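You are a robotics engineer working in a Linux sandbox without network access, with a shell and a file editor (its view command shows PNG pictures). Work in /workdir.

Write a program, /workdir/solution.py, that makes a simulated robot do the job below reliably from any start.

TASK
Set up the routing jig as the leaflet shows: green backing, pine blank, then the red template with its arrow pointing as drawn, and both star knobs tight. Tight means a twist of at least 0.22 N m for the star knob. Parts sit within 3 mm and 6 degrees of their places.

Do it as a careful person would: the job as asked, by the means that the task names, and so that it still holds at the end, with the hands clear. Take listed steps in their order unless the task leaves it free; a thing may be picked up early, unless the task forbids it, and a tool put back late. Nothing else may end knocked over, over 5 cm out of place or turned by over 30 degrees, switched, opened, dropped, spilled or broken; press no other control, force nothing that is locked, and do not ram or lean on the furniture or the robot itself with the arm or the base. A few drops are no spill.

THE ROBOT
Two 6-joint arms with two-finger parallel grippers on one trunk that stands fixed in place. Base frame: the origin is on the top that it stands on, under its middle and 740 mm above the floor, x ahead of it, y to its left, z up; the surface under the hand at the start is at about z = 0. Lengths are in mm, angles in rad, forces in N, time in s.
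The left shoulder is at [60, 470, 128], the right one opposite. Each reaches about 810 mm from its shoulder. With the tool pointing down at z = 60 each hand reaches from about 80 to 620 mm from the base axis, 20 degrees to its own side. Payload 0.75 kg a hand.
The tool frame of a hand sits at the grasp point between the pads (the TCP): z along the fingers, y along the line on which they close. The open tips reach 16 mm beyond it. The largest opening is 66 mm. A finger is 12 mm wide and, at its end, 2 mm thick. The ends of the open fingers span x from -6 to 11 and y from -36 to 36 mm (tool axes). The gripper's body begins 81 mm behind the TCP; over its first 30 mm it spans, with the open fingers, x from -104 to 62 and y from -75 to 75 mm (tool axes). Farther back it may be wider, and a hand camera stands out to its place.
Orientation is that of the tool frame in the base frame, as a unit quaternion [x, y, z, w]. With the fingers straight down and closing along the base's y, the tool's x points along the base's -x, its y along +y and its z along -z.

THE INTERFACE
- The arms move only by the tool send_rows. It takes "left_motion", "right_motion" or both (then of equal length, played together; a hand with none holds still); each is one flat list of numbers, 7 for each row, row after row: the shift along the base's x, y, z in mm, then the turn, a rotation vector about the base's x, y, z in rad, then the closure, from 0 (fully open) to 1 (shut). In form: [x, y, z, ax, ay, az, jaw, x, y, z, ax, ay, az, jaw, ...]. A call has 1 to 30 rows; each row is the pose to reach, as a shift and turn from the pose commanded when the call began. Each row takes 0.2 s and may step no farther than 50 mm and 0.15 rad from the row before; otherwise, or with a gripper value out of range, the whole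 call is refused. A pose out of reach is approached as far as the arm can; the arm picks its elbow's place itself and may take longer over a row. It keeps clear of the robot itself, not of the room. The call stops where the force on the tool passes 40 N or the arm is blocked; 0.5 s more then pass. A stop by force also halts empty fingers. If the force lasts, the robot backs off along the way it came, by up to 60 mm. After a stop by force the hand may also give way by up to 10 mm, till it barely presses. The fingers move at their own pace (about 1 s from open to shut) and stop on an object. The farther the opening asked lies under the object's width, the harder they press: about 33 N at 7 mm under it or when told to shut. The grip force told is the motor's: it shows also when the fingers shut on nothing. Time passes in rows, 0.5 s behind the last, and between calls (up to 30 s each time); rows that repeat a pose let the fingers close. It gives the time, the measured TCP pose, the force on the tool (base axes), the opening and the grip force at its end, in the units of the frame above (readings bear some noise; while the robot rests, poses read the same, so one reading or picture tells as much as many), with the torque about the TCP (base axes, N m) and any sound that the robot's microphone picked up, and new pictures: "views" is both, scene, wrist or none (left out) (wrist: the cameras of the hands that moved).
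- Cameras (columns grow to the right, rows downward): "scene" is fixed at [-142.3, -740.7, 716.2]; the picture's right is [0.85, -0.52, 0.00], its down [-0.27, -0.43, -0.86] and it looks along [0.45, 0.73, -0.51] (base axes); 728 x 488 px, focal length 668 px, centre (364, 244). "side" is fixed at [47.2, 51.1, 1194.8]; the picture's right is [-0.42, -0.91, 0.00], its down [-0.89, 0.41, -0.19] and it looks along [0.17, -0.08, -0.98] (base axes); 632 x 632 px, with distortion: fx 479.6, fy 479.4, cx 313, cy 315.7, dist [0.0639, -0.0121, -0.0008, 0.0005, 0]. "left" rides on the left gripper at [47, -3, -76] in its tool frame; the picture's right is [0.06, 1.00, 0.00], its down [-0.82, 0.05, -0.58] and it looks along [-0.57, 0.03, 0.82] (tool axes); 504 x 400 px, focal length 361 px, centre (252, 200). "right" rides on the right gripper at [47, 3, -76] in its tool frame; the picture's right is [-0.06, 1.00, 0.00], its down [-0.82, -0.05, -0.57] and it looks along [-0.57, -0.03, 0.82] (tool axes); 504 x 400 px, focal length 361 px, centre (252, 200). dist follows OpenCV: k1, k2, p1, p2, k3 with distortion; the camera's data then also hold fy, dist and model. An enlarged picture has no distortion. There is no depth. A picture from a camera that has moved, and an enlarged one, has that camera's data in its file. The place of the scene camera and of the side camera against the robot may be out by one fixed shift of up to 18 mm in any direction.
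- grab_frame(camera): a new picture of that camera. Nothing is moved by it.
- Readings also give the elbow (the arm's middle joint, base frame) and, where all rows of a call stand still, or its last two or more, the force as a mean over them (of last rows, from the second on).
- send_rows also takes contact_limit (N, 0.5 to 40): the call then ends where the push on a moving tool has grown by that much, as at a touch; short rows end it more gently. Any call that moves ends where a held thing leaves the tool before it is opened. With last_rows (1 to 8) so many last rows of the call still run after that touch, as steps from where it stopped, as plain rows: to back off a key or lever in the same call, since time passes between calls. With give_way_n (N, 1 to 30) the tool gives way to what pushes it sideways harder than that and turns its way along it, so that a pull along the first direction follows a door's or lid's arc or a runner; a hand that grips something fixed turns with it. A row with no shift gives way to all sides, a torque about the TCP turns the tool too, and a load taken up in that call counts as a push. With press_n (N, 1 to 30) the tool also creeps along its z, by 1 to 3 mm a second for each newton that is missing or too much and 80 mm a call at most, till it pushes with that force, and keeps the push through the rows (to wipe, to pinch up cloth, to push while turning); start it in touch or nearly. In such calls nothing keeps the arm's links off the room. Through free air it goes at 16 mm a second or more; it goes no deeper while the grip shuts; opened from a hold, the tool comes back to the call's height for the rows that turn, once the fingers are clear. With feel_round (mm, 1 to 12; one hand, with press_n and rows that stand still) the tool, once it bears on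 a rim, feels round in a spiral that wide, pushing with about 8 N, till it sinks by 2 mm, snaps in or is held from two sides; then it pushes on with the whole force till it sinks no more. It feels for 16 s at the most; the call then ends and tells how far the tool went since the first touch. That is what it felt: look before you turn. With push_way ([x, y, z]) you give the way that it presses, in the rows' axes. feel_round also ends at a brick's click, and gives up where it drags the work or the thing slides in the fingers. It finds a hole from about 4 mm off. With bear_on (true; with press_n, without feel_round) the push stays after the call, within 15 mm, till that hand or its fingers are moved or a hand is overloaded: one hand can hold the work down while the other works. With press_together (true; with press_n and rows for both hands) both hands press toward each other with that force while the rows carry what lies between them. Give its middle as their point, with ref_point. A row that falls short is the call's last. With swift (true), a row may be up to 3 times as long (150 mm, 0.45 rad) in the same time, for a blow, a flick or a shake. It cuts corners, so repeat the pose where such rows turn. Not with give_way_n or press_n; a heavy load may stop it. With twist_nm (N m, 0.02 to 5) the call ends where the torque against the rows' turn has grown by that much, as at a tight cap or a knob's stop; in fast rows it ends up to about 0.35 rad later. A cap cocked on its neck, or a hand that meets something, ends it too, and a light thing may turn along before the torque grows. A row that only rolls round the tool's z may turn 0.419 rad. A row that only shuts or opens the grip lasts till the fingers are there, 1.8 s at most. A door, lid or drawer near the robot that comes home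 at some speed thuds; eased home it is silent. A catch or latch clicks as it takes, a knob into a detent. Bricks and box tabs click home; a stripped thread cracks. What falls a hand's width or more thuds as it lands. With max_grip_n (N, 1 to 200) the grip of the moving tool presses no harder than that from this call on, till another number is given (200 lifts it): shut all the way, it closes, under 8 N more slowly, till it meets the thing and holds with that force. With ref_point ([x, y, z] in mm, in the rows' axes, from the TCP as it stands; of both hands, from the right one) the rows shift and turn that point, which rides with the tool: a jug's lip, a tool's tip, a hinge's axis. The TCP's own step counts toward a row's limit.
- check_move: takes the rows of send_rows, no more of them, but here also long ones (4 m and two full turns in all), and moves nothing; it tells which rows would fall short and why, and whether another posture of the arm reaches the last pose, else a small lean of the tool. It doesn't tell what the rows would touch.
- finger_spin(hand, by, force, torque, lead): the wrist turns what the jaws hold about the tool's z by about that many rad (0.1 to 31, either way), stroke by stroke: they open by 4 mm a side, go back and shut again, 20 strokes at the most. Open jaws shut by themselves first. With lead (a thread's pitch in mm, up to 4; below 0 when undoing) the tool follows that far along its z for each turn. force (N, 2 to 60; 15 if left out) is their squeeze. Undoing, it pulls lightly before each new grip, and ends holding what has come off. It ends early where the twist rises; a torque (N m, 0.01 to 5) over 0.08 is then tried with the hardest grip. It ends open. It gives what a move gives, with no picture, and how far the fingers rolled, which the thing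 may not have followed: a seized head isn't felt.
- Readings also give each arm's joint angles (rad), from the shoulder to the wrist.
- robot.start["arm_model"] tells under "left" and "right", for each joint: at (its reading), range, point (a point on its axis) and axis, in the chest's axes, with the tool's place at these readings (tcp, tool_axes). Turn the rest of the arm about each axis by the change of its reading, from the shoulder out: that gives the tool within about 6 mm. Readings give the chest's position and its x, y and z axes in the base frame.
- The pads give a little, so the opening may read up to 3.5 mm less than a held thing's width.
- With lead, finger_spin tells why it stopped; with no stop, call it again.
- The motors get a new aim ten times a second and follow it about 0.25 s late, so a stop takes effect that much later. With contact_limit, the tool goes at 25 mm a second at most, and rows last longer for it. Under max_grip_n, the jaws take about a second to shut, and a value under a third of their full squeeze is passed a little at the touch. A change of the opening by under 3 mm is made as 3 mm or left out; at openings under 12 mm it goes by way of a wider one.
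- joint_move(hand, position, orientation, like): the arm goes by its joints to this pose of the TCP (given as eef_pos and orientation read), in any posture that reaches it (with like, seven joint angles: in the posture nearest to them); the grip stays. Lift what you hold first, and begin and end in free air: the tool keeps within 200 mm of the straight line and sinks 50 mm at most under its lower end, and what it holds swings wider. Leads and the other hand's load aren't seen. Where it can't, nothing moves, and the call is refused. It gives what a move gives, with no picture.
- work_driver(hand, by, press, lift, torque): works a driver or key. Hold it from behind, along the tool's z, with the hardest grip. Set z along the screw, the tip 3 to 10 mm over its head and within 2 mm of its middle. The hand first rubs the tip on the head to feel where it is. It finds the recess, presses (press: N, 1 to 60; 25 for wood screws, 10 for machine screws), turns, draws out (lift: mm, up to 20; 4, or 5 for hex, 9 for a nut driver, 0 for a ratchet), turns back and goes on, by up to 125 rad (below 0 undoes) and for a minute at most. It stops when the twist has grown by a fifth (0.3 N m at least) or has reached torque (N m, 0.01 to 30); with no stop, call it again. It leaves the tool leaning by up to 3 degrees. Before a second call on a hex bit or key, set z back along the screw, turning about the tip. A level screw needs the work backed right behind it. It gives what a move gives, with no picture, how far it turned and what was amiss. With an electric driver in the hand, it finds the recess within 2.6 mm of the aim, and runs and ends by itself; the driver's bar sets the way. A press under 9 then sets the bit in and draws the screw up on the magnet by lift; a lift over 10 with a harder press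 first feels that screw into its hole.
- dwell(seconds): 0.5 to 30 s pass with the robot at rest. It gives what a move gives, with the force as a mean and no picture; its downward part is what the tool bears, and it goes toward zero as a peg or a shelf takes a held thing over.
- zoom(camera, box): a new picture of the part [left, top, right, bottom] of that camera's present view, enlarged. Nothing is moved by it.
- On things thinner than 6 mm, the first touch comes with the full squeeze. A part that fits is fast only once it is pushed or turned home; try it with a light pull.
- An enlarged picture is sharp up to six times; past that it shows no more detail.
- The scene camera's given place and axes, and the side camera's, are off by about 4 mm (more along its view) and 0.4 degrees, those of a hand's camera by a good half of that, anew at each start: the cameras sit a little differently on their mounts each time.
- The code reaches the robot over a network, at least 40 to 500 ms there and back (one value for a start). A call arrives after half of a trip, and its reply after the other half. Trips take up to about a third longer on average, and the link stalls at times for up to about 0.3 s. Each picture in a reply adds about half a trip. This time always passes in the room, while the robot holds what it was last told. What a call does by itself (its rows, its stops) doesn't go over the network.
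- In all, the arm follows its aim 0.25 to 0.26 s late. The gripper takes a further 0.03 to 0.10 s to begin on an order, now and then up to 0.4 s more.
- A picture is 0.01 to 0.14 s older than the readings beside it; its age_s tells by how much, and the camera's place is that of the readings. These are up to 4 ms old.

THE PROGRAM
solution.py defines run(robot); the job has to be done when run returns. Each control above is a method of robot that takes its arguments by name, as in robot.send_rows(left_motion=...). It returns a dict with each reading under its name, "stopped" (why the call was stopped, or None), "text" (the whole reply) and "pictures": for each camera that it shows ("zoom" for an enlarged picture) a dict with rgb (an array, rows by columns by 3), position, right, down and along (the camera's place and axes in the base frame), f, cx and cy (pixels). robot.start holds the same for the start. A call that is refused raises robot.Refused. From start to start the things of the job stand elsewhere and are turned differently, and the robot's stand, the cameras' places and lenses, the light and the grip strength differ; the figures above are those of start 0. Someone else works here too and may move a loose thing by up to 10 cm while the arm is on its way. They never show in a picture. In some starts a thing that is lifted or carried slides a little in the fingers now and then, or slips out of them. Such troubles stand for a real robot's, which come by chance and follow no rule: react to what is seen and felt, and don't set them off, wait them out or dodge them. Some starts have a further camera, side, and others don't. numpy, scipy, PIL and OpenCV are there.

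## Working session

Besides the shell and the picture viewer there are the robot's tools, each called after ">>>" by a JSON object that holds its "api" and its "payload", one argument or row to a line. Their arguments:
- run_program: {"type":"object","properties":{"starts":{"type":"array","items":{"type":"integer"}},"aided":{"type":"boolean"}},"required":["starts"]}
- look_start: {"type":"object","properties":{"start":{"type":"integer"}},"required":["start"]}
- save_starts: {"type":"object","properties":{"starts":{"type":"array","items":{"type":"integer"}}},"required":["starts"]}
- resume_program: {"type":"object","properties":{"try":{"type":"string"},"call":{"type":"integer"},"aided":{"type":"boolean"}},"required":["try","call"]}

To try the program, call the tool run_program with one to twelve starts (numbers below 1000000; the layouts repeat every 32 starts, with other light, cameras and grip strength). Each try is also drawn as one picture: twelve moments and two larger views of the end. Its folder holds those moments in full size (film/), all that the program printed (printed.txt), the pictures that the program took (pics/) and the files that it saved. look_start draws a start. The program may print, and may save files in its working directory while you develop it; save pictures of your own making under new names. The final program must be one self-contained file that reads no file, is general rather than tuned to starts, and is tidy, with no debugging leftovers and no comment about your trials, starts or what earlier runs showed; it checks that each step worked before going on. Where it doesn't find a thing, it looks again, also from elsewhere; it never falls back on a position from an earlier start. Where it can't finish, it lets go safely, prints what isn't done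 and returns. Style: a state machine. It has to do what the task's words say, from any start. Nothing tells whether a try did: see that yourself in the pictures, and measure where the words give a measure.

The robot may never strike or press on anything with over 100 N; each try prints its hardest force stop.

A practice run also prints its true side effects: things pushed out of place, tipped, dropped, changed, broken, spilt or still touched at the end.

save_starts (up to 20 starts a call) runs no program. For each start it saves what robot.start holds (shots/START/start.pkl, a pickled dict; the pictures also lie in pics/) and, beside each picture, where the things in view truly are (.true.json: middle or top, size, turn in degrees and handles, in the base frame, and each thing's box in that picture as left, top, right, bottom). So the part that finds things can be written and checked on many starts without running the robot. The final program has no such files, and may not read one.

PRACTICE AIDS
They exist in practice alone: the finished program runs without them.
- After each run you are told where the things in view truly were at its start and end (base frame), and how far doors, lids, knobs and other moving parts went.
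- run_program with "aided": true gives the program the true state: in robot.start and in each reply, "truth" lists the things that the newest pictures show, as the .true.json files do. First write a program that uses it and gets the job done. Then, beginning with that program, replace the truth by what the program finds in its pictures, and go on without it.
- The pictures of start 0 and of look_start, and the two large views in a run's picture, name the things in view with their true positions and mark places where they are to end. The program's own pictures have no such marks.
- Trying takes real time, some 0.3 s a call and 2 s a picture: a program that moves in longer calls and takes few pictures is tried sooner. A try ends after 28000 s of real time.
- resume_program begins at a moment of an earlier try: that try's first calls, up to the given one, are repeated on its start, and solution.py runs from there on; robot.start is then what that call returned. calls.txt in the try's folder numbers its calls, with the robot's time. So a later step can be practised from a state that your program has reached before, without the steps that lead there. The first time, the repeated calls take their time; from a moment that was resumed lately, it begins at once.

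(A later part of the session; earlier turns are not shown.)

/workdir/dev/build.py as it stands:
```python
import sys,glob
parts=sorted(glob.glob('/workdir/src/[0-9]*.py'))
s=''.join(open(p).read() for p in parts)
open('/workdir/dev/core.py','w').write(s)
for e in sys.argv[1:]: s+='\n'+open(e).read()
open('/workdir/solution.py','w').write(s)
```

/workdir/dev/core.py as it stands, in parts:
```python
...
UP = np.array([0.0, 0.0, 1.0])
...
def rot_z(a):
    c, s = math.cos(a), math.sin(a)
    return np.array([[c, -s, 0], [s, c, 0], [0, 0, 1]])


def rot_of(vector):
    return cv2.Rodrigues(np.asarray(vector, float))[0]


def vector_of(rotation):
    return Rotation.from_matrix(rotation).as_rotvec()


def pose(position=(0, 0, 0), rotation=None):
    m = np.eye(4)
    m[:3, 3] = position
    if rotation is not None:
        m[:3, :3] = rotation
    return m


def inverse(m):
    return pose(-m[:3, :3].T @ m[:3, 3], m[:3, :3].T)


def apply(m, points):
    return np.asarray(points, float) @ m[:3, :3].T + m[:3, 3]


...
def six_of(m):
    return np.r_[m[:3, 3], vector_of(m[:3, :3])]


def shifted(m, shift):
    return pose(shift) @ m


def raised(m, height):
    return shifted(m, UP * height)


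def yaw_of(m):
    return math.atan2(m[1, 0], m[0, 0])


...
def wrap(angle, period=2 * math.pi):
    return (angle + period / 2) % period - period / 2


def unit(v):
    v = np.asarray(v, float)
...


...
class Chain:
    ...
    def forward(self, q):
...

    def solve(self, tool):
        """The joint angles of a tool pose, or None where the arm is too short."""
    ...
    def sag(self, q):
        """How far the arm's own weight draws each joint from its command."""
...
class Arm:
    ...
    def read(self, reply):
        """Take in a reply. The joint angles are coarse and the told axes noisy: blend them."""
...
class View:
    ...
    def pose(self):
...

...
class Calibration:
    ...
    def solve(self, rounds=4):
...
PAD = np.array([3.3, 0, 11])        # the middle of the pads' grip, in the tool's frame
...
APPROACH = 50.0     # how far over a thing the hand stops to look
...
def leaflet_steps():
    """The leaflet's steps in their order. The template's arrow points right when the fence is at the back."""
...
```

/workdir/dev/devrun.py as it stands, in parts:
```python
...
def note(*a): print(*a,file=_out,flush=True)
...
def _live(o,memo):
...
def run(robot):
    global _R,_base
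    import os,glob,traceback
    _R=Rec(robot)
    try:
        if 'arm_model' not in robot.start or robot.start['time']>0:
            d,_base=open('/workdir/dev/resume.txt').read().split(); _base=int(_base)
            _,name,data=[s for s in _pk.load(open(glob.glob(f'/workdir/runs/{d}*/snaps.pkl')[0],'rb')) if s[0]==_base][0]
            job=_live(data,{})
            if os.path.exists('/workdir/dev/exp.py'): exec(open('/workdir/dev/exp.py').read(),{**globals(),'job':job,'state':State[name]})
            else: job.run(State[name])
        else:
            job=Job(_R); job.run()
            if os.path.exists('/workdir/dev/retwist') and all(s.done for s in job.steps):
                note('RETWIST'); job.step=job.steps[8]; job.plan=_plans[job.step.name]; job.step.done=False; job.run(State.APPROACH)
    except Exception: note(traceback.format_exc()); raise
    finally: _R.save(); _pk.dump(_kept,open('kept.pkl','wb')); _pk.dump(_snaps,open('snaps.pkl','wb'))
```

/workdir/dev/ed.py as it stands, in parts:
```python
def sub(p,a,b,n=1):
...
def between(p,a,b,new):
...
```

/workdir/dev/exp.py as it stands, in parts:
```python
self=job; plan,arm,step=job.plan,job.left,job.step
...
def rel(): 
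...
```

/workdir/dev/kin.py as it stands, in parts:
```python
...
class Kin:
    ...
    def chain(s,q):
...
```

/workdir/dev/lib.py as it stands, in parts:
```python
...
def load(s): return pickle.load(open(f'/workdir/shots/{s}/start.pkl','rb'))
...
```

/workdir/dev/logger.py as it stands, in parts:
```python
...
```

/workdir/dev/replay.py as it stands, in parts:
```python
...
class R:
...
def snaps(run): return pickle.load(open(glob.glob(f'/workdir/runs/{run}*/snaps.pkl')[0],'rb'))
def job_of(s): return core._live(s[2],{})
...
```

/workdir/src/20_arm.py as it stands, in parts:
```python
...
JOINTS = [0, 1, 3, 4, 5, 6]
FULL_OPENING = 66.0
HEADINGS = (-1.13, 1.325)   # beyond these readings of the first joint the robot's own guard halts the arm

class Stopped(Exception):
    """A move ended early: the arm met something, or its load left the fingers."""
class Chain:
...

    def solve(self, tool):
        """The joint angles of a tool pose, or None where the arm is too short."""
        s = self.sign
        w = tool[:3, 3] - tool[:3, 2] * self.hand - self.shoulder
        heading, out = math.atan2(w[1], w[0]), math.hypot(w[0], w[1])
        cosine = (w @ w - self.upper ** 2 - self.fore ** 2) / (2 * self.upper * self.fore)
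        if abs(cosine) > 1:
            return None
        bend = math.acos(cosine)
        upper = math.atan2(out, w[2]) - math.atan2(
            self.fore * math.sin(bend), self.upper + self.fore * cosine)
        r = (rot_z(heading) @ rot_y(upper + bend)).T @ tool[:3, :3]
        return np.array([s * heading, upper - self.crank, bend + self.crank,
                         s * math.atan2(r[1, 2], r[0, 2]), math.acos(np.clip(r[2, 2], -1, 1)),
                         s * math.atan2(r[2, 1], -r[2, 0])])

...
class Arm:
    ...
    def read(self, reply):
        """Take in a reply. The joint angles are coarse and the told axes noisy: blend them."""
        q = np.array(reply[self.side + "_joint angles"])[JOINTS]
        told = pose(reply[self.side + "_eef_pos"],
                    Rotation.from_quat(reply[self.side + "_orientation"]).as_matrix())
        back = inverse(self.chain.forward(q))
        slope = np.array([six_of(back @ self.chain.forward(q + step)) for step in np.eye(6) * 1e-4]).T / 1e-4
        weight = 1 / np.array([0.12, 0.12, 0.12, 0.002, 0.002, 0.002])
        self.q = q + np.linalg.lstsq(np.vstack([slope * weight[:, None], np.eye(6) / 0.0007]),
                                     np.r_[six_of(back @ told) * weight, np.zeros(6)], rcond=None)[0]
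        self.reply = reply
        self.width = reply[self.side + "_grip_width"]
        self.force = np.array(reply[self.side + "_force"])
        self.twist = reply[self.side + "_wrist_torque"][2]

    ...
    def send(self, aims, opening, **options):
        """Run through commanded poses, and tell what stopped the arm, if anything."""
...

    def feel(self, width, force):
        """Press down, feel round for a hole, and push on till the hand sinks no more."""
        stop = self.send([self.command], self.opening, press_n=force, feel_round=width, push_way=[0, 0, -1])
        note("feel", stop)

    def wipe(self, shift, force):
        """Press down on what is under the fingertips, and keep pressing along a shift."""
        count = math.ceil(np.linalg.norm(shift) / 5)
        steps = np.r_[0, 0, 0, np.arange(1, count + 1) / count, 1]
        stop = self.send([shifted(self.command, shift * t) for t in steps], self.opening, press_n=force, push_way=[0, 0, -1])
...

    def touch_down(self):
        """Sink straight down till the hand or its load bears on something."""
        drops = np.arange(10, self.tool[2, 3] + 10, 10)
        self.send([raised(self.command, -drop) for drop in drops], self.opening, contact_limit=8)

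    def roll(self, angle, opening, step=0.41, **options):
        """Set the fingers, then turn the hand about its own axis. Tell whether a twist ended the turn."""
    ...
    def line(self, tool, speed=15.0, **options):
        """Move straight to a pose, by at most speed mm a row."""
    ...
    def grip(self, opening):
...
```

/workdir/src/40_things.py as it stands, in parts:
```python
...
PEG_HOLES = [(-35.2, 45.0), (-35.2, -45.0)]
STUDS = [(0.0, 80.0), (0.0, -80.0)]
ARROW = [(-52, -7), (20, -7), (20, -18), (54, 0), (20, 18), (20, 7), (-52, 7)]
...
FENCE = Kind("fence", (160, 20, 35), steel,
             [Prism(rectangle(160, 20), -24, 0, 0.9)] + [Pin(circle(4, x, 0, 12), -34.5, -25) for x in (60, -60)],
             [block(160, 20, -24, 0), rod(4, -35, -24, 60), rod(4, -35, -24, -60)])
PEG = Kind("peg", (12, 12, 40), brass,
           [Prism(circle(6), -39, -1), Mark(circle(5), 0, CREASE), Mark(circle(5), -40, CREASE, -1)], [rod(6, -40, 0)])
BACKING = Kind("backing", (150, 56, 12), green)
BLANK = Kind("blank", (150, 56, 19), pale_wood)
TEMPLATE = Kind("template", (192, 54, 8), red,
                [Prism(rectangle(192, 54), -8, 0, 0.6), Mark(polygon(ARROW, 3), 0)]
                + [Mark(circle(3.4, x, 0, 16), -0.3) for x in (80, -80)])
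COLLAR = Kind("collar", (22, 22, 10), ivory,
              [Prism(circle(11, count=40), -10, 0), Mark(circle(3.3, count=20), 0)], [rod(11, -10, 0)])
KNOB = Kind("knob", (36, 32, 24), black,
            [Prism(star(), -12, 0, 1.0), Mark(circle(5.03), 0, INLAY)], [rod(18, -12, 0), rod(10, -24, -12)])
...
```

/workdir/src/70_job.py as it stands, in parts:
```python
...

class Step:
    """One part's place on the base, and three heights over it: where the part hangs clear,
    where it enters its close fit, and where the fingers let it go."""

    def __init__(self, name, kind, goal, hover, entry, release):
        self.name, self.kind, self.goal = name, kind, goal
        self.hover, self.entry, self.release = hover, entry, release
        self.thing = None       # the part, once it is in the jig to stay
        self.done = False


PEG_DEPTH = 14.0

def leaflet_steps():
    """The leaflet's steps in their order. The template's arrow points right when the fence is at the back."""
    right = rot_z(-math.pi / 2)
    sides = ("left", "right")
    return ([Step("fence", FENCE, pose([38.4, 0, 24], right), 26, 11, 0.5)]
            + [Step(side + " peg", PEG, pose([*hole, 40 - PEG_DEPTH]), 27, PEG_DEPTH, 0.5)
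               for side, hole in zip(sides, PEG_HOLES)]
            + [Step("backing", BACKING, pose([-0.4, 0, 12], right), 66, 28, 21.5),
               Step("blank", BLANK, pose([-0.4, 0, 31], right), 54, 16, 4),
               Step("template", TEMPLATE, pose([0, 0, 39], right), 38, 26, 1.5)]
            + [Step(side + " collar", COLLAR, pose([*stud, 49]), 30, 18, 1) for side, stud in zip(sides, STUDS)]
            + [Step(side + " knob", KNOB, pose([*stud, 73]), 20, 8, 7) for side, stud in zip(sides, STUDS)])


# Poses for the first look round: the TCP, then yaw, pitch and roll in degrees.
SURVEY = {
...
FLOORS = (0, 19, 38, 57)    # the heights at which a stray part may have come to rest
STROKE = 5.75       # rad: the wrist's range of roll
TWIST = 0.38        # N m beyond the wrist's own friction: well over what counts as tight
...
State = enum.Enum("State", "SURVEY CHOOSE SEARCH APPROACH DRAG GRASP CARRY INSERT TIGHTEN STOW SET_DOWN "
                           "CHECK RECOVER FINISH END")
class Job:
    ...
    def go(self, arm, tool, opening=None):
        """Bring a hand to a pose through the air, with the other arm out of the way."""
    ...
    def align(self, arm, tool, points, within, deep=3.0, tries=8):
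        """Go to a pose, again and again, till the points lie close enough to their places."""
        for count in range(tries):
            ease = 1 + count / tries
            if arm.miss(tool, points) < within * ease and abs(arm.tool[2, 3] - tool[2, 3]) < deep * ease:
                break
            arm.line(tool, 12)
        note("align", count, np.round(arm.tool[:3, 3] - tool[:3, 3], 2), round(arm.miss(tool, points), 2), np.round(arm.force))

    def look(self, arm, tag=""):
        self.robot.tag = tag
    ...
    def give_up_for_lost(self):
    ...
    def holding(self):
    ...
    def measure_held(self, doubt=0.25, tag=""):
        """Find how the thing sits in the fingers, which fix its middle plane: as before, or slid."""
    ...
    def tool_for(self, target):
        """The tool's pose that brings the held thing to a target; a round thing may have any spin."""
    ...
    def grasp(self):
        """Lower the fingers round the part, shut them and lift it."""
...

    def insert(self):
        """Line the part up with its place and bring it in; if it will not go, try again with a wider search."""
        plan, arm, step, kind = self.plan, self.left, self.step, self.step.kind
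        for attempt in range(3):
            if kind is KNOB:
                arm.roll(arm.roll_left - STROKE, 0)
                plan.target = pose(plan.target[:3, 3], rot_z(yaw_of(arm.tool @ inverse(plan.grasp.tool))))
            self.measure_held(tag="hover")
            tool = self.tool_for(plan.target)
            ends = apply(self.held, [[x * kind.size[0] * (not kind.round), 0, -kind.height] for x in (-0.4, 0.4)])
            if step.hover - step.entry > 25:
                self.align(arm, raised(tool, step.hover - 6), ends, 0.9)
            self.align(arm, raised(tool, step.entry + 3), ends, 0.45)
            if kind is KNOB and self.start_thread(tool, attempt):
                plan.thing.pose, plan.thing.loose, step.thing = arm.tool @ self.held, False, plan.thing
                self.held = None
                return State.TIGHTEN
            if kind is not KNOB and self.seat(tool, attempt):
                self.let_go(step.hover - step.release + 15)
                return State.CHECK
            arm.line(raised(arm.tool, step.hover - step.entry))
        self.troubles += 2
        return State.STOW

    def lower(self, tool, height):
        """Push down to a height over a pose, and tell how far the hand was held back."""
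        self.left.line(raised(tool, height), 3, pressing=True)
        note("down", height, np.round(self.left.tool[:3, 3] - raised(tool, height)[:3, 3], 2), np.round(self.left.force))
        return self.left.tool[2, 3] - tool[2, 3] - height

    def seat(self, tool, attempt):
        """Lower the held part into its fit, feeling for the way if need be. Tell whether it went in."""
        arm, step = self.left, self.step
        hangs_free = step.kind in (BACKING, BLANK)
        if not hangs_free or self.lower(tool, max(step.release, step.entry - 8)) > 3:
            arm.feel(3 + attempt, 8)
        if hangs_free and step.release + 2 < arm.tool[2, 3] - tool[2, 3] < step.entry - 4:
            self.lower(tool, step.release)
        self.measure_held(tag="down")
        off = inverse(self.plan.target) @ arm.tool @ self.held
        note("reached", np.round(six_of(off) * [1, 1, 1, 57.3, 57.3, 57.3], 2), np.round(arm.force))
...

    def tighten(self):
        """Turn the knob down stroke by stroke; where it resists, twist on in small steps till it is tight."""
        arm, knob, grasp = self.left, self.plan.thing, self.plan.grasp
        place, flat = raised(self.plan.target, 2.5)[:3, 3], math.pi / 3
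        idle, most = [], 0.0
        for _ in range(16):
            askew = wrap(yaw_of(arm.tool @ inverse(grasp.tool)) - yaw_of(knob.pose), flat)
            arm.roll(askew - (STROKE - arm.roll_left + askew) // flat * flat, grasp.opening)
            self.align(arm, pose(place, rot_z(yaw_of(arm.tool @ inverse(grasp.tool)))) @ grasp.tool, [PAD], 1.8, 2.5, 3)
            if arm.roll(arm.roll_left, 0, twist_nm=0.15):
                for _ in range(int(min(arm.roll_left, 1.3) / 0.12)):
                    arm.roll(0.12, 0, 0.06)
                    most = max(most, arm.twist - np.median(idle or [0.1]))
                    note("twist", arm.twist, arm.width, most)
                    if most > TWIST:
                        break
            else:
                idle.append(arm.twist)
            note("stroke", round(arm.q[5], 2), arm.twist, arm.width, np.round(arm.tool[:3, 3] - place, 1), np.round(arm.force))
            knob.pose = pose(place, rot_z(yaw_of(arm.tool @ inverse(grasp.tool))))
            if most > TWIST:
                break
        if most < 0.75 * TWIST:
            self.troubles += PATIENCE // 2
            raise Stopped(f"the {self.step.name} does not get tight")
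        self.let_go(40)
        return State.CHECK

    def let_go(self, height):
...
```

```bash
cd /workdir/dev; rm exp.py; cat > /tmp/e1.py <<'E'
from ed import *
sub('20_arm.py','''        stop = self.send([self.command], self.opening, press_n=force, feel_round=width, push_way=[0, 0, -1])
        note("feel", stop)
''','''        stop = self.send([self.command], self.opening, press_n=force, feel_round=width, push_way=[0, 0, -1])
        note("feel", (stop or "")[30:80], self.reply["text"].split("first touch")[-1][:22].strip())
        if not stop:
            # The search leaves the command at an unknown place; a stop brings it back to the hand.
            stop = self.send([raised(self.command, -drop) for drop in range(1, 9)], self.opening, contact_limit=0.5)
            note("resync", stop, np.round(self.force))
''')
sub('40_things.py','STUDS = [(0.0, 80.0), (0.0, -80.0)]','STUDS = [(0.0, 79.5), (0.0, -79.5)]')
sub('40_things.py','for x in (80, -80)])','for _, x in STUDS])')
between('70_job.py','class Step:','PEG_DEPTH = 14.0','''class Step:
    """One part's place on the base, and four heights over it: where the part hangs clear, where it
    enters its close fit, where it surely is inside that fit, and where the fingers let it go."""

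    def __init__(self, name, kind, goal, heights):
        self.name, self.kind, self.goal = name, kind, goal
        self.hover, self.entry, self.inside, self.release = heights
        self.thing = None       # the part, once it is in the jig to stay
        self.done = False


''')
between('70_job.py','    return ([Step("fence"','# Poses for the first look','''    return ([Step("fence", FENCE, pose([38.4, 0, 24], right), (26, 11, 4, 0.5))]
            + [Step(side + " peg", PEG, pose([*hole, 40 - PEG_DEPTH]), (27, PEG_DEPTH, 8, 0.5))
               for side, hole in zip(sides, PEG_HOLES)]
            + [Step("backing", BACKING, pose([-0.4, 0, 12], right), (66, 28, 25, 21.5)),
               Step("blank", BLANK, pose([-0.4, 0, 31], right), (54, 16, 8, 4)),
               Step("template", TEMPLATE, pose([0, 0, 39], right), (38, 26, 10, 1.5))]
            + [Step(side + " collar", COLLAR, pose([*stud, 49]), (30, 18, 11, 1)) for side, stud in zip(sides, STUDS)]
            + [Step(side + " knob", KNOB, pose([*stud, 73]), (20, 8, 7.2, 7)) for side, stud in zip(sides, STUDS)])


''')
between('70_job.py','    def insert(self):','    def tighten(self):','''    def insert(self):
        """Line the part up with its place and bring it in; if it will not go, try again a little to the side."""
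        plan, arm, step, kind = self.plan, self.left, self.step, self.step.kind
        out = unit((plan.target[:3, 3] - arm.chain.shoulder) * [1, 1, 0])
        for attempt, aside in enumerate((0, -1.5, 1.5, 0)):
            if kind is KNOB:
                arm.roll(arm.roll_left - STROKE, 0)
                plan.target = pose(plan.target[:3, 3], rot_z(yaw_of(arm.tool @ inverse(plan.grasp.tool))))
            self.measure_held(tag="hover")
            tool = self.tool_for(plan.target)
            if kind not in SLIDE_IN:
                tool = shifted(tool, np.cross(UP, out) * aside - out * DRIFT)
            ends = apply(self.held, [[x * kind.size[0] * (not kind.round), 0, -kind.height] for x in (-0.4, 0.4)])
            if step.hover - step.entry > 25:
                self.align(arm, raised(tool, step.hover - 6), ends, 0.9)
            self.align(arm, raised(tool, step.entry + 3), ends, 0.45)
            if kind is KNOB and self.start_thread(tool, attempt):
                plan.thing.pose, plan.thing.loose, step.thing = arm.tool @ self.held, False, plan.thing
                self.held = None
                return State.TIGHTEN
            if kind is not KNOB and self.seat(tool, attempt):
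                self.let_go(step.hover - step.release + 15)
                return State.CHECK
            arm.line(raised(arm.tool, step.hover - (arm.tool - tool)[2, 3]))
        self.troubles += 2
        return State.STOW

    def lower(self, tool, height):
        """Push down to a height over a pose, and tell how high over that pose the hand has come to rest."""
        self.left.line(raised(tool, height), 3, pressing=True)
        note("down", height, np.round(self.left.tool[:3, 3] - tool[:3, 3], 2), np.round(self.left.force))
        return (self.left.tool - tool)[2, 3]

    def seat(self, tool, attempt):
        """Lower the held part into its fit, feeling for the way if need be. Tell whether it went in."""
        arm, step = self.left, self.step
        halfway = max(step.release, step.entry - 8)
        if step.kind not in SLIDE_IN or self.lower(tool, halfway) > halfway + 3:
            arm.feel(4 + attempt, 8)
        if step.kind in SLIDE_IN and step.release + 2 < (arm.tool - tool)[2, 3] < step.entry - 4:
            self.lower(tool, step.release)
        self.measure_held(tag="down")
        off = inverse(self.plan.target) @ arm.tool @ self.held
        note("reached", np.round(six_of(off) * [1, 1, 1, 57.3, 57.3, 57.3], 2), np.round(arm.force))
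        return off[2, 3] < step.inside

    def start_thread(self, tool, attempt):
        """Press the knob on its stud and turn it once. Tell by a light pull whether the thread has taken."""
        arm, step = self.left, self.step
        if attempt or self.lower(tool, step.entry - 6) > step.inside:
            arm.feel(4, 6)
            self.lower(arm.tool, -4)
        arm.roll(arm.roll_left, 0)
        pressed = arm.tool
        for lift in (8, 12, 16):
            arm.line(raised(pressed, lift), 3, pressing=True)
            note("pull", np.round(pressed[:3, 3] - tool[:3, 3], 2), np.round(arm.tool[:3, 3] - pressed[:3, 3], 2), np.round(arm.force))
            if (arm.tool - pressed)[2, 3] > 3:
                return False
            if arm.force[2] < -7:
                break
        return self.holding()

''')
sub('70_job.py','''            if arm.roll(arm.roll_left, 0, twist_nm=0.15):
''','''            resisted = arm.roll(arm.roll_left, 0, twist_nm=0.15)
            if arm.width < grasp.width - 5:
                self.step.thing = None
                self.let_go(APPROACH)
                return self.give_up_for_lost()
            if resisted:
''')
sub('70_job.py','''STROKE = 5.75 ''','''SLIDE_IN = (BACKING, BLANK)     # these go down between the fence and the pegs, with no hole to find
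DRIFT = 1.3         # how far a hand that presses down drifts away from its shoulder
STROKE = 5.75 ''')
E
PYTHONPATH=. python3 /tmp/e1.py; cd ..; python3 dev/build.py dev/logger.py dev/devrun.py; cat dev/ed.py; grep -n -A1 "STATE INSERT.*knob" runs/022_start43/out.txt runs/022_start36/out.txt runs/022_start49/out.txt
```

```text
def sub(p,a,b,n=1):
    p='/workdir/src/'+p; s=open(p).read(); assert a in s,(p,a); open(p,'w').write(s.replace(a,b) if n==0 else s.replace(a,b,n))
def between(p,a,b,new):
    p='/workdir/src/'+p; s=open(p).read(); i=s.index(a); j=s.index(b,i+1) if b else len(s); open(p,'w').write(s[:i]+new+s[j:])
runs/022_start43/out.txt:435:STATE INSERT left knob t 819.8
runs/022_start43/out.txt-436-   call 426
--
runs/022_start36/out.txt:312:STATE INSERT left knob t 635.7
runs/022_start36/out.txt-313-   call 315
--
runs/022_start49/out.txt:324:STATE INSERT left knob t 546.0
runs/022_start49/out.txt-325-   call 282
--
runs/022_start49/out.txt:373:STATE INSERT right knob t 665.5
runs/022_start49/out.txt-374-   call 328
```

```bash
cd /workdir/dev; python3 - <<'E'
from ed import *
sub('../dev/devrun.py','''            job=_live(data,{})
''','''            job=_live(data,{})
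            for s,n in zip(job.steps,leaflet_steps()): vars(s).update({k:v for k,v in vars(n).items() if k not in('thing','done')})
''')
E
cd ..; python3 dev/build.py dev/logger.py dev/devrun.py; echo "022_start43 426" > dev/resume.txt
```

```text
(no output)
```

>>> {"api": "resume_program", "payload": {
  "try": "022_start43",
  "call": 426
}}

```text
start 43: the program ran to its end; ended at 1068 s after 91 calls; force stops 1, the hardest at 42 N; side effects: none; picture: runs/024_start43/film.png
truly, at the start (base frame, mm): aluminum fence middle [165.0, 94.0, 18.0], turned 9.0 degrees; fiberboard backing middle [538.0, 489.0, 6.0], turned 126.0 degrees; pine blank middle [432.0, -98.0, 10.0], turned 5.0 degrees; arrow template middle [348.0, 418.0, 16.0], turned 8.0 degrees; stop peg middle [249.0, 210.0, 20.0], turned -104.0 degrees; spacer collar middle [98.0, 268.0, 5.0], turned -177.0 degrees; stop peg middle [311.0, 279.0, 20.0], turned -16.0 degrees; spacer collar middle [287.0, -79.0, 5.0], turned 1.0 degrees; star knob middle [219.0, 268.0, 12.0], turned -168.0 degrees; star knob middle [159.0, 153.0, 12.0], turned -83.0 degrees; thumb nut middle [424.0, -401.0, 149.0], turned -90.0 degrees; lantern roof middle [378.0, -355.0, 165.0], turned -90.0 degrees; amber pane middle [378.0, -401.0, 78.0], turned 0.0 degrees; thumb nut middle [332.0, -309.0, 149.0], turned -90.0 degrees; amber pane middle [332.0, -355.0, 78.0], turned -90.0 degrees; amber pane middle [378.0, -309.0, 78.0], turned -180.0 degrees
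truly, at the end (base frame, mm): aluminum fence middle [426.0, 245.0, 25.0], turned 90.0 degrees; fiberboard backing middle [388.0, 245.0, 24.0], turned 90.0 degrees; pine blank middle [386.0, 246.0, 39.0], turned -90.0 degrees; arrow template middle [388.0, 245.0, 53.0], turned -90.0 degrees; stop peg middle [353.0, 290.0, 24.0], turned -29.0 degrees; spacer collar middle [388.0, 324.0, 62.0], turned 175.0 degrees; stop peg middle [353.0, 200.0, 24.0], turned -29.0 degrees; spacer collar middle [388.0, 165.0, 62.0], turned 21.0 degrees; star knob middle [388.0, 325.0, 79.0], turned -25.0 degrees; star knob middle [388.0, 165.0, 79.0], turned 89.0 degrees; thumb nut middle [332.0, -309.0, 149.0], turned -90.0 degrees; lantern roof middle [378.0, -355.0, 165.0], turned -90.0 degrees; thumb nut middle [424.0, -401.0, 149.0], turned -90.0 degrees; amber pane middle [332.0, -355.0, 78.0], turned -90.0 degrees; amber pane middle [378.0, -309.0, 78.0], turned -180.0 degrees; lantern frame middle [378.0, -355.0, 76.0], turned -90.0 degrees
Stopped: stopped in row 4 (left hand): the force on the tool passed its limit at 42 N (the readings are from after the stop); the commanded pose is now the measured one
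The jig is set up.
```

```bash
cd /workdir; cat runs/024_start43/out.txt | grep -v "^held" | cut -c1-200
```

```text
STATE INSERT left knob t 819.8
   call 426
align 5 [ 0.37 -0.27 -0.48] 0.47 [ 1. -0. -1.]
down 2 [ 1.06 -1.63  9.85] [-3.  2. 11.]
feel  : [0.2, 0.1, -1.1]
che
resync stopped in row 2 (left hand): the force on the tool changed by as much as was asked; the commanded pose now lies on the row's line, as far along as the tool got [-2. -0.  3.]
down -4 [0.07 0.06 0.09] [-4.  0.  1.]
pull [ 3.05 -1.2   6.66] [ 0.02 -0.04  0.44] [  5.  -2. -27.]
STATE TIGHTEN left knob t 857.0
   call 439
STOPPED stopped in row 4 (left hand): the force on the tool passed its limit at 42 N (the readings are from after the stop); the commanded pose is now the measured one
STATE RECOVER left knob t 865.4
   call 443
STATE CHOOSE left knob t 868.7
   call 445
STATE APPROACH left knob t 868.7
   call 445
near [  2.02   0.23  -1.35   0.08   2.94 -24.67] s0.77 n1.00
STATE TIGHTEN left knob t 879.1
   call 448
align 2 [-1.83  0.61 -2.22] 1.98 [-0. -2.  0.]
stroke -2.9 0.08 31.1 [-1.6 -0.1 -0.8] [ 1. -1. -0.]
align 1 [-1.63  1.43 -1.23] 2.25 [-2.  0. -1.]
stroke -2.89 0.01 31.4 [-2.1 -0.1  0.1] [-2. -1.  1.]
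align 0 [-0.31  1.04 -1.89] 1.14 [ 1. -0. -1.]
stroke -2.88 0.07 31.1 [-1.4 -0.3 -0.4] [-1.  0. -1.]
align 0 [-1.5   0.54 -2.01] 1.74 [-1.  0. -0.]
stroke -2.87 0.07 31.1 [-1.6 -0.4 -0.4] [-1. -1.  0.]
align 0 [-1.07  0.58 -2.1 ] 1.34 [ 1. -0. -1.]
stroke -2.88 0.07 31.1 [-1.6 -0.2 -0.6] [-1. -1. -0.]
align 0 [-0.74  0.92 -2.4 ] 1.27 [ 1. -0.  0.]
stroke -2.87 0.07 31.1 [-1.8 -0.3 -0.7] [-0. -3. -0.]
align 1 [ 1.07  0.16 -0.57] 1.08 [ 2. -0. -0.]
twist 0.41 31.1 0.33999999999999997
twist 0.48 31.1 0.41
stroke -0.05 0.48 31.1 [-0.5 -0.4  0.9] [ 1. -0. -0.]
STATE CHECK left knob t 944.6
   call 470
placed left knob [-0.92  0.77  1.24] 2.7 deg s0.80 n1.00
STATE CHOOSE left knob t 946.0
   call 472
plan left 0.02 True [157. 151.  24.] [0. 0. 2.] [385. 168.  91.]
STATE APPROACH right knob t 946.0
   call 472
near [-0.95 -0.31  1.8   0.14  0.34  1.28] s0.90 n1.00
STATE GRASP right knob t 949.6
   call 474
align 1 [-0.3   0.21 -0.81] 0.4 [ 0.  0. -1.]
align 2 [ 0.2  -1.   -0.59] 1.08 [ 0. -1. -1.]
shut 31.1 [-1.03  0.05  0.52  0.01 -0.32  0.21]
STATE CARRY right knob t 960.8
   call 482
STATE INSERT right knob t 964.2
   call 483
align 2 [-0.39 -0.25 -0.01] 0.45 [ 0.  1. -1.]
down 2 [ 0.72 -1.25  9.  ] [-2.  1.  6.]
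feel  : [-0.3, 0.5, -0.7]
ch
resync stopped in row 2 (left hand): the force on the tool changed by as much as was asked; the commanded pose now lies on the row's line, as far along as the tool got [ 0. -0.  3.]
down -4 [-0.01  0.14  0.03] [-0. -0.  1.]
pull [ 1.02 -1.7   5.99] [-0.18 -0.02  0.59] [  4.  -3. -24.]
STATE TIGHTEN right knob t 997.8
   call 493
align 2 [-1.07 -0.28  1.13] 1.16 [-0.  0. -1.]
stroke -2.89 0.04 31.1 [ 0.1 -0.   2.9] [ 2. -3.  0.]
align 0 [-0.64  1.31  1.39] 1.43 [-1.  1. -1.]
stroke -2.87 0.06 31.1 [-1.4  0.6  3.4] [-0.  1. -0.]
align 0 [-0.67 -0.48  1.55] 0.9 [ 0.  0. -1.]
stroke -2.88 0.05 31.1 [-0.5 -0.   3.4] [ 0. -2.  0.]
align 0 [-0.38  0.31  1.75] 0.46 [ 1. -0. -1.]
stroke -2.87 0.09 31.1 [-0.  -0.1  3.5] [ 2. -2.  0.]
align 0 [-0.7   0.44  1.81] 0.81 [-0. -0. -1.]
stroke -2.88 0.06 31.1 [-0.4  0.2  3.4] [ 1. -1.  0.]
align 0 [-0.11  0.23  1.82] 0.16 [0. 0. 0.]
stroke -2.89 0.09 31.1 [-0.2  0.1  3.3] [ 2. -2.  0.]
align 0 [-0.35  0.28  1.78] 0.4 [ 1. -1. -0.]
twist 0.31 31.1 0.25
twist 0.36 31.1 0.3
twist 0.48 31.1 0.42
stroke 1.21 0.48 31.1 [0.6 0.5 4.1] [ 0. -2.  0.]
STATE CHECK right knob t 1063.0
   call 514
placed right knob [-1.13 -0.38  1.54] 1.8 deg s0.84 n1.00
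STATE CHOOSE right knob t 1064.3
   call 516
STATE FINISH None t 1064.3
   call 516
```

```bash
cd /workdir/dev; cat > calls.py <<'E'
from lib import *; import sys,re
d=glob.glob(f'/workdir/runs/{sys.argv[1]}*')[0]; L=pickle.load(open(d+'/log.pkl','rb'))['log']
for i in range(int(sys.argv[2]),min(int(sys.argv[3]),len(L))):
    l=L[i]
    if l['name']!='send_rows': print(i,l['name']); continue
    s='left' if 'left_motion' in l['args'] else 'right'
    rows=np.array(l['args'][s+'_motion']).reshape(-1,7); r=l['r']
    print(i,len(rows),np.round(rows[-1],2),{k:v for k,v in l['args'].items() if k not in(s+'_motion','views')},r[s+'_eef_pos'],r[s+'_force'],r[s+'_grip_width'],(r['stopped'] or '')[:70])
E
python3 calls.py 024 0 22
```

```text
0 8 [ 0.    0.    0.   -0.35  0.04  2.94  1.  ] {} [392.0, 322.1, 111.1] [3.6, -1.8, 0.2] 31.1 
1 grab_frame
2 4 [ -3.42   1.63 -15.21   0.05   0.07  -0.     1.  ] {} [387.8, 324.7, 99.7] [-1.5, 1.3, 2.6] 31.1 
3 3 [ 1.06 -1.83  0.92  0.01  0.02 -0.    1.  ] {} [388.4, 323.5, 99.5] [-1.0, 0.7, 2.2] 31.1 
4 3 [ 0.21 -1.28  1.02  0.    0.   -0.    1.  ] {} [388.3, 322.9, 99.8] [0.1, 1.2, 2.2] 31.1 
5 3 [ 0.16 -0.08  0.12 -0.   -0.   -0.    1.  ] {} [387.9, 322.1, 99.8] [0.4, 0.4, 0.6] 31.1 
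6 3 [ 0.52 -0.27  0.69 -0.   -0.   -0.    1.  ] {} [389.1, 322.1, 100.1] [0.8, -0.3, -0.7] 31.1 
7 5 [ 0.38  0.64 -8.52 -0.   -0.    0.    1.  ] {} [389.7, 320.7, 99.5] [-3.2, 1.9, 10.9] 31.1 
8 1 [0. 0. 0. 0. 0. 0. 1.] {'press_n': 6, 'feel_round': 4, 'push_way': [0, 0, -1]} [391.0, 320.8, 96.1] [-6.3, -5.2, 7.9] 31.1 
9 8 [ 0.  0. -8.  0.  0.  0.  1.] {'contact_limit': 0.5} [391.1, 320.3, 96.2] [-1.6, -0.4, 2.7] 31.1 stopped in row 2 (left hand): the force on the tool changed by as much
10 4 [ 2.92 -1.44  3.58 -0.01 -0.02 -0.    1.  ] {} [391.1, 320.4, 96.3] [-3.7, 0.4, 1.2] 31.1 
11 14 [ 0.    0.    0.   -0.02 -0.01  0.57  1.  ] {} [391.7, 321.2, 96.2] [-1.5, 0.1, 2.8] 31.1 
12 5 [ 0.52  1.03 11.98  0.02 -0.   -0.01  1.  ] {} [391.6, 321.1, 96.7] [5.3, -2.3, -27.0] 31.1 
13 14 [ 0.    0.    0.    0.05  0.03 -1.04  0.33] {} [397.2, 322.5, 111.9] [3.0, 0.0, 3.2] 44.0 
14 4 [-2.41  0.85 -8.92 -0.02 -0.03  0.01  0.33] {} [396.2, 323.2, 112.6] [0.1, 1.6, 10.8] 44.0 
15 4 [ -7.    -2.36 -10.34   0.01   0.02  -0.01   0.33] {} [395.9, 322.8, 112.6] [1.2, 2.8, 25.7] 43.7 
16 4 [ -6.1   -0.85 -17.24   0.02   0.05  -0.02   0.33] {} [395.7, 322.8, 113.3] [-0.5, 0.6, 5.6] 44.0 stopped in row 4 (left hand): the force on the tool passed its limit a
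17 3 [ 0.48 -0.22  1.86 -0.   -0.   -0.    0.33] {} [395.7, 322.8, 113.6] [-2.5, 1.2, 0.4] 44.0 
18 6 [-1.07  1.03 55.78 -0.   -0.02  0.01  0.33] {} [395.8, 322.4, 167.0] [0.5, -1.0, -0.3] 44.0 
19 30 [ -3.28  -2.69 -14.13  -0.26  -0.     2.52   0.  ] {} [392.3, 322.2, 156.6] [-0.6, 0.9, -0.3] 65.9 
20 14 [ 0.33 -1.13  0.74  0.13  0.04 -1.48  0.  ] {} [394.0, 319.3, 155.1] [0.9, -0.6, -0.1] 65.9 
21 grab_frame
```

```bash
cd /workdir/dev; cat > an52.py <<'E'
from replay import *
X=[];Y=[];E=[];JJ=[];F=[]
for pat in ('019','020','021','022'):
  for d in sorted(glob.glob(f'/workdir/runs/{pat}*')):
    L=pickle.load(open(d+'/log.pkl','rb'))['log']; S=pickle.load(open(d+'/snaps.pkl','rb'))
    job=job_of(S[2]); arm=job.left
    for i,l in enumerate(L):
        if 'feel_round' in l['args'] and not l['r']['stopped']:
            r=l['r']; arm.read(r); q0=arm.q; T=arm.chain.forward(q0)
            J=np.array([np.r_[(arm.chain.forward(q0+s)-T)[:3,3]/1000,vector_of(arm.chain.forward(q0+s)[:3,:3]@T[:3,:3].T)] for s in np.eye(6)*1e-4])/1e-4
            tau=J@np.r_[r['left_force'],r['left_wrist_torque']]
            nx=[x for x in L[i+1:i+6] if x['name']=='send_rows']; tot=np.zeros(3); R=np.eye(3)
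            for x in nx:
                rows=np.array(x['args']['left_motion']).reshape(-1,7); tot+=rows[-1,:3]; R=rot_of(rows[-1,3:6])@R
                if rows[-1,2]>8:
                    arm.read(x['r']); C=arm.chain.forward(arm.q-arm.chain.sag(arm.q))   # command now, if no wind
                    C0=pose(C[:3,3]-tot,R.T@C[:3,:3]); qc=arm.chain.solve(C0)
                    w=wrap(qc-q0)+arm.chain.sag(q0)
                    if abs(x['r']['left_force'][2])<5 and np.abs(w).max()<0.15: X.append(tau);Y.append(w);JJ.append(J);F.append(r['left_force'])
                    break
X,Y,JJ,F=map(np.array,(X,Y,JJ,F)); print(len(X))
P=np.zeros_like(Y)
for j in range(6):
    c=X[:,j]@Y[:,j]/(X[:,j]@X[:,j]); P[:,j]=c*X[:,j]
    print(j,c*1000,'res',np.sqrt(np.mean((Y[:,j]-X[:,j]*c)**2))*1000,'rms',np.sqrt(np.mean(Y[:,j]**2))*1000)
e0=np.einsum('nj,njk->nk',Y,JJ)[:,:3]*1000; e1=np.einsum('nj,njk->nk',Y-P,JJ)[:,:3]*1000
print(np.sqrt((e0**2).mean(0)),np.sqrt((e1**2).mean(0)))
A=np.c_[F,np.ones(len(F))]; c=np.linalg.lstsq(A,e0,rcond=None)[0]; print(c, (e0-A@c).std(0))
E
python3 an52.py
```

```text
46
0 -10.625209971395009 res 4.2111465991005055 rms 8.286525463703104
1 -5.221844316697222 res 6.505246298546423 rms 18.342168131849604
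2 -4.916270943390753 res 3.4256901436443745 rms 11.746744705850888
3 -12.739940763663183 res 4.255803627097552 rms 5.994439732075879
4 -5.171140106013577 res 5.319817412381458 rms 7.776673814030624
5 -11.832618712337116 res 9.628008295870098 rms 9.80871737372328
[3.91 4.86 9.21] [1.43 1.92 2.6 ]
[[-1.24 -0.36 -0.02]
 [-0.74 -1.03  0.23]
 [-0.14  0.18 -0.56]
 [-1.9   1.67 -4.21]] [1.87 2.27 2.  ]
```

```bash
cd /workdir/dev; cat > /tmp/e2.py <<'E'
from ed import *
between('20_arm.py','    def feel(self, width, force):','    def touch_down(self):','''    def press(self, aims, force, **options):
        """Run through commanded poses while pressing down. The robot shifts the command
        by itself to do so; the load on the joints tells afterwards where it has left it."""
        stop = self.send(aims, self.opening, press_n=force, push_way=[0, 0, -1], **options)
        note("press", (stop or "")[30:80], self.reply["text"].split("first touch")[-1][:22].strip(), np.round(self.force))
        if not stop:
            back = self.tool[:3, :3].T
            load = np.r_[back @ self.force / 1000, back @ self.reply[self.side + "_wrist_torque"]]
            self.wind = -SOFTNESS * (load @ self.chain.slope(self.q))

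    def feel(self, width, force):
        """Press down, feel round for a hole, and push on till the hand sinks no more."""
        self.press([self.command], force, feel_round=width)

    def wipe(self, shift, force):
        """Press down on what is under the fingertips, and keep pressing along a shift."""
        count = math.ceil(np.linalg.norm(shift) / 5)
        self.press([shifted(self.command, shift * t) for t in np.r_[0, 0, 0, np.arange(1, count + 1) / count, 1]], force)

''')
sub('20_arm.py','''        back = inverse(self.chain.forward(q))
        slope = np.array([six_of(back @ self.chain.forward(q + step)) for step in np.eye(6) * 1e-4]).T / 1e-4
''','''        back, slope = inverse(self.chain.forward(q)), self.chain.slope(q)
''')
sub('20_arm.py','''    def solve(self, tool):''','''    def slope(self, q):
        """How the tool shifts and turns, in its own frame, for a small turn of each joint (the columns)."""
        back = inverse(self.forward(q))
        return np.array([six_of(back @ self.forward(q + step)) for step in np.eye(6) * 1e-4]).T / 1e-4

    def solve(self, tool):''')
sub('20_arm.py','''FULL_OPENING = 66.0
''','''SOFTNESS = np.array([10.5, 5.2, 4.9, 12.5, 5.2, 0]) / 1000     # rad by which each joint gives for one N m
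FULL_OPENING = 66.0
''')
sub('70_job.py','''            arm.line(tool, 12)
        note("align"''','''            arm.line(tool, 12)
            if np.linalg.norm(arm.force) > 20:
                raise Stopped("something holds the hand back")
        note("align"''')
between('70_job.py','''        if attempt or self.lower(tool, step.entry - 6) > step.inside:''','    def tighten(self):','''        if attempt or self.lower(tool, step.entry - 6) > step.inside:
            arm.feel(4, 7)
        arm.roll(arm.roll_left, 0)
        pressed = arm.tool
        for lift in (5, 9, 13, 17):
            arm.line(raised(pressed, lift), 3, pressing=True)
            note("pull", np.round(pressed[:3, 3] - tool[:3, 3], 2), np.round(arm.tool[:3, 3] - pressed[:3, 3], 2), np.round(arm.force))
            if (arm.tool - pressed)[2, 3] > 3:
                return False
            if arm.force[2] < -7:
                break
        arm.line(pressed, 3, pressing=True)
        return self.holding()

''')
sub('70_job.py','''        idle, most = [], 0.0
        for _ in range(16):
''','''        idle, most = [], 0.0

        def spun_like_hand():
            return pose(place, rot_z(yaw_of(arm.tool @ inverse(grasp.tool))))

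        arm.grip(grasp.opening)
        self.align(arm, raised(spun_like_hand() @ grasp.tool, max(arm.tool[2, 3] - place[2] - 4, 0)), [PAD], 2, 3, 3)
        for _ in range(16):
''')
sub('70_job.py','''            askew = wrap(yaw_of(arm.tool @ inverse(grasp.tool)) - yaw_of(knob.pose), flat)''','''            askew = wrap(yaw_of(spun_like_hand()) - yaw_of(knob.pose), flat)''')
sub('70_job.py','''self.align(arm, pose(place, rot_z(yaw_of(arm.tool @ inverse(grasp.tool)))) @ grasp.tool, [PAD], 1.8, 2.5, 3)''','''self.align(arm, spun_like_hand() @ grasp.tool, [PAD], 1.8, 2.5, 3)''')
sub('70_job.py','''            knob.pose = pose(place, rot_z(yaw_of(arm.tool @ inverse(grasp.tool))))''','''            knob.pose = spun_like_hand()''')
E
PYTHONPATH=. python3 /tmp/e2.py; cd ..; python3 dev/build.py dev/logger.py dev/devrun.py
```

```text
(no output)
```

>>> {"api": "resume_program", "payload": {
  "try": "022_start43",
  "call": 426
}}

```text
start 43: the program ran to its end; ended at 1039 s after 82 calls; force stops 0; side effects: none; picture: runs/025_start43/film.png
truly, at the start (base frame, mm): aluminum fence middle [165.0, 94.0, 18.0], turned 9.0 degrees; fiberboard backing middle [538.0, 489.0, 6.0], turned 126.0 degrees; pine blank middle [432.0, -98.0, 10.0], turned 5.0 degrees; arrow template middle [348.0, 418.0, 16.0], turned 8.0 degrees; stop peg middle [249.0, 210.0, 20.0], turned -104.0 degrees; spacer collar middle [98.0, 268.0, 5.0], turned -177.0 degrees; stop peg middle [311.0, 279.0, 20.0], turned -16.0 degrees; spacer collar middle [287.0, -79.0, 5.0], turned 1.0 degrees; star knob middle [219.0, 268.0, 12.0], turned -168.0 degrees; star knob middle [159.0, 153.0, 12.0], turned -83.0 degrees; thumb nut middle [424.0, -401.0, 149.0], turned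 -90.0 degrees; lantern roof middle [378.0, -355.0, 165.0], turned -90.0 degrees; amber pane middle [378.0, -401.0, 78.0], turned 0.0 degrees; thumb nut middle [332.0, -309.0, 149.0], turned -90.0 degrees; amber pane middle [332.0, -355.0, 78.0], turned -90.0 degrees; amber pane middle [378.0, -309.0, 78.0], turned -180.0 degrees
truly, at the end (base frame, mm): aluminum fence middle [426.0, 245.0, 25.0], turned 90.0 degrees; fiberboard backing middle [388.0, 245.0, 24.0], turned 90.0 degrees; pine blank middle [386.0, 246.0, 39.0], turned -90.0 degrees; arrow template middle [388.0, 245.0, 53.0], turned -90.0 degrees; stop peg middle [353.0, 290.0, 24.0], turned -29.0 degrees; spacer collar middle [388.0, 324.0, 62.0], turned 175.0 degrees; stop peg middle [353.0, 200.0, 24.0], turned -29.0 degrees; spacer collar middle [388.0, 165.0, 62.0], turned 21.0 degrees; star knob middle [388.0, 325.0, 79.0], turned -21.0 degrees; star knob middle [388.0, 166.0, 79.0], turned 86.0 degrees; thumb nut middle [332.0, -309.0, 149.0], turned -90.0 degrees; lantern roof middle [378.0, -355.0, 165.0], turned -90.0 degrees; thumb nut middle [424.0, -401.0, 149.0], turned -90.0 degrees; amber pane middle [332.0, -355.0, 78.0], turned -90.0 degrees; amber pane middle [378.0, -309.0, 78.0], turned -180.0 degrees; lantern frame middle [378.0, -355.0, 76.0], turned -90.0 degrees
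The jig is set up.
```

```bash
cd /workdir; cat runs/025_start43/out.txt | grep -v "^held\|^stroke\|^twist" | cut -c1-200 | head -40; cd dev; python3 calls.py 025 6 20
```

```text
STATE INSERT left knob t 819.8
   call 426
align 5 [ 0.37 -0.27 -0.48] 0.47 [ 1. -0. -1.]
down 2 [ 1.06 -1.63  9.85] [-3.  2. 11.]
press  : [0.1, 0.1, -1.1]
che [-2. -2.  6.]
pull [ 2.24 -1.15  4.98] [ 0.01 -0.02  0.35] [  3.  -1. -12.]
STATE TIGHTEN left knob t 855.6
   call 438
align 0 [ 1.09  0.19 -0.53] 0.87 [-1.  1. -0.]
align 1 [ 1.64 -0.52 -0.93] 1.76 [ 3. -1.  0.]
align 0 [ 0.68  0.78 -1.8 ] 1.09 [ 0.  0. -0.]
align 0 [ 0.61  0.55 -1.96] 0.88 [-1.  0. -0.]
align 0 [ 0.07  0.56 -2.12] 0.65 [-1.  0.  0.]
align 1 [ 0.09  0.15 -0.29] 0.24 [ 2. -2. -0.]
align 0 [-0.76  0.62 -0.75] 1.02 [ 2.  0. -2.]
align 0 [-0.82  0.65 -1.24] 1.07 [ 1. -0. -0.]
STATE CHECK left knob t 920.6
   call 460
placed left knob [-1.29 -0.35  1.78] 1.6 deg s0.78 n1.00
STATE CHOOSE left knob t 921.9
   call 462
plan left 0.02 True [157. 151.  24.] [0. 0. 2.] [385. 168.  91.]
STATE APPROACH right knob t 921.9
   call 462
near [-0.99 -0.34  1.7   0.04  0.39  1.3 ] s0.90 n1.00
STATE GRASP right knob t 927.0
   call 464
align 0 [ 0.82 -0.5   1.57] 1.05 [ 0.  1. -0.]
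align 1 [-0.28  0.24 -0.35] 0.35 [-1. -0. -2.]
shut 31.1 [ 0.77 -0.29  0.24 -0.01  0.12  0.12]
STATE CARRY right knob t 935.5
   call 470
STATE INSERT right knob t 939.0
   call 471
align 2 [ 0.21 -0.24 -1.07] 0.18 [-2.  1. -1.]
down 2 [ 2.78 -1.75  8.92] [-1.  3. 10.]
press it sank and bears again, or is held from two sides : [-2.4, 0.3, -2.1]
ch [-0.  0.  1.]
pull [ 1.51 -1.08  6.41] [-0.12 -0.05  0.12] [  1.  -0. -21.]
6 3 [ 0.52 -0.27  0.69 -0.   -0.   -0.    1.  ] {} [389.1, 322.1, 100.1] [0.8, -0.3, -0.7] 31.1 
7 5 [ 0.38  0.64 -8.52 -0.   -0.    0.    1.  ] {} [389.7, 320.7, 99.5] [-3.2, 1.9, 10.9] 31.1 
8 1 [0. 0. 0. 0. 0. 0. 1.] {'press_n': 7, 'push_way': [0, 0, -1], 'feel_round': 4} [390.8, 320.5, 96.3] [-2.0, -1.7, 6.3] 31.1 
9 14 [ 0.    0.    0.   -0.02 -0.02  0.54  1.  ] {} [390.8, 321.3, 94.5] [-0.8, -3.0, 1.5] 31.1 
10 4 [-1.04 -4.97  8.34 -0.01 -0.01 -0.01  1.  ] {} [390.8, 321.2, 94.8] [3.0, -1.0, -12.2] 31.1 
11 3 [ 0.07 -0.1  -5.03 -0.    0.   -0.    1.  ] {} [390.8, 321.1, 94.6] [0.5, -1.0, -3.6] 31.1 
12 3 [-0.37  0.19 -0.01  0.    0.   -0.    0.33] {} [390.3, 322.4, 94.8] [-0.8, 1.1, -0.3] 44.0 
13 13 [ 0.    0.    0.    0.05  0.03 -1.04  0.33] {} [391.8, 322.9, 94.4] [1.4, -0.3, 0.3] 44.0 
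14 3 [-0.41  0.05  0.9  -0.02 -0.03 -0.01  0.33] {} [390.8, 321.6, 94.6] [2.7, -1.3, 0.2] 44.0 
15 14 [ 0.    0.    0.   -0.08 -0.01  1.04  1.  ] {'twist_nm': 0.15} [389.4, 321.6, 93.5] [0.9, -1.5, -0.2] 31.1 
16 14 [ 0.    0.    0.    0.08  0.01 -1.04  0.33] {} [389.9, 322.9, 93.7] [0.0, 0.2, -0.5] 44.0 
17 14 [ 0.    0.    0.   -0.08 -0.01  1.05  1.  ] {'twist_nm': 0.15} [388.4, 321.6, 93.1] [-2.6, -0.2, -0.2] 31.1 
18 14 [ 0.    0.    0.    0.08  0.01 -1.04  0.33] {} [389.8, 322.6, 93.6] [-0.7, 0.3, -0.3] 44.0 
19 14 [ 0.    0.    0.   -0.08 -0.01  1.04  1.  ] {'twist_nm': 0.15} [388.1, 321.8, 93.0] [-1.6, 0.1, -0.2] 31.1 
```

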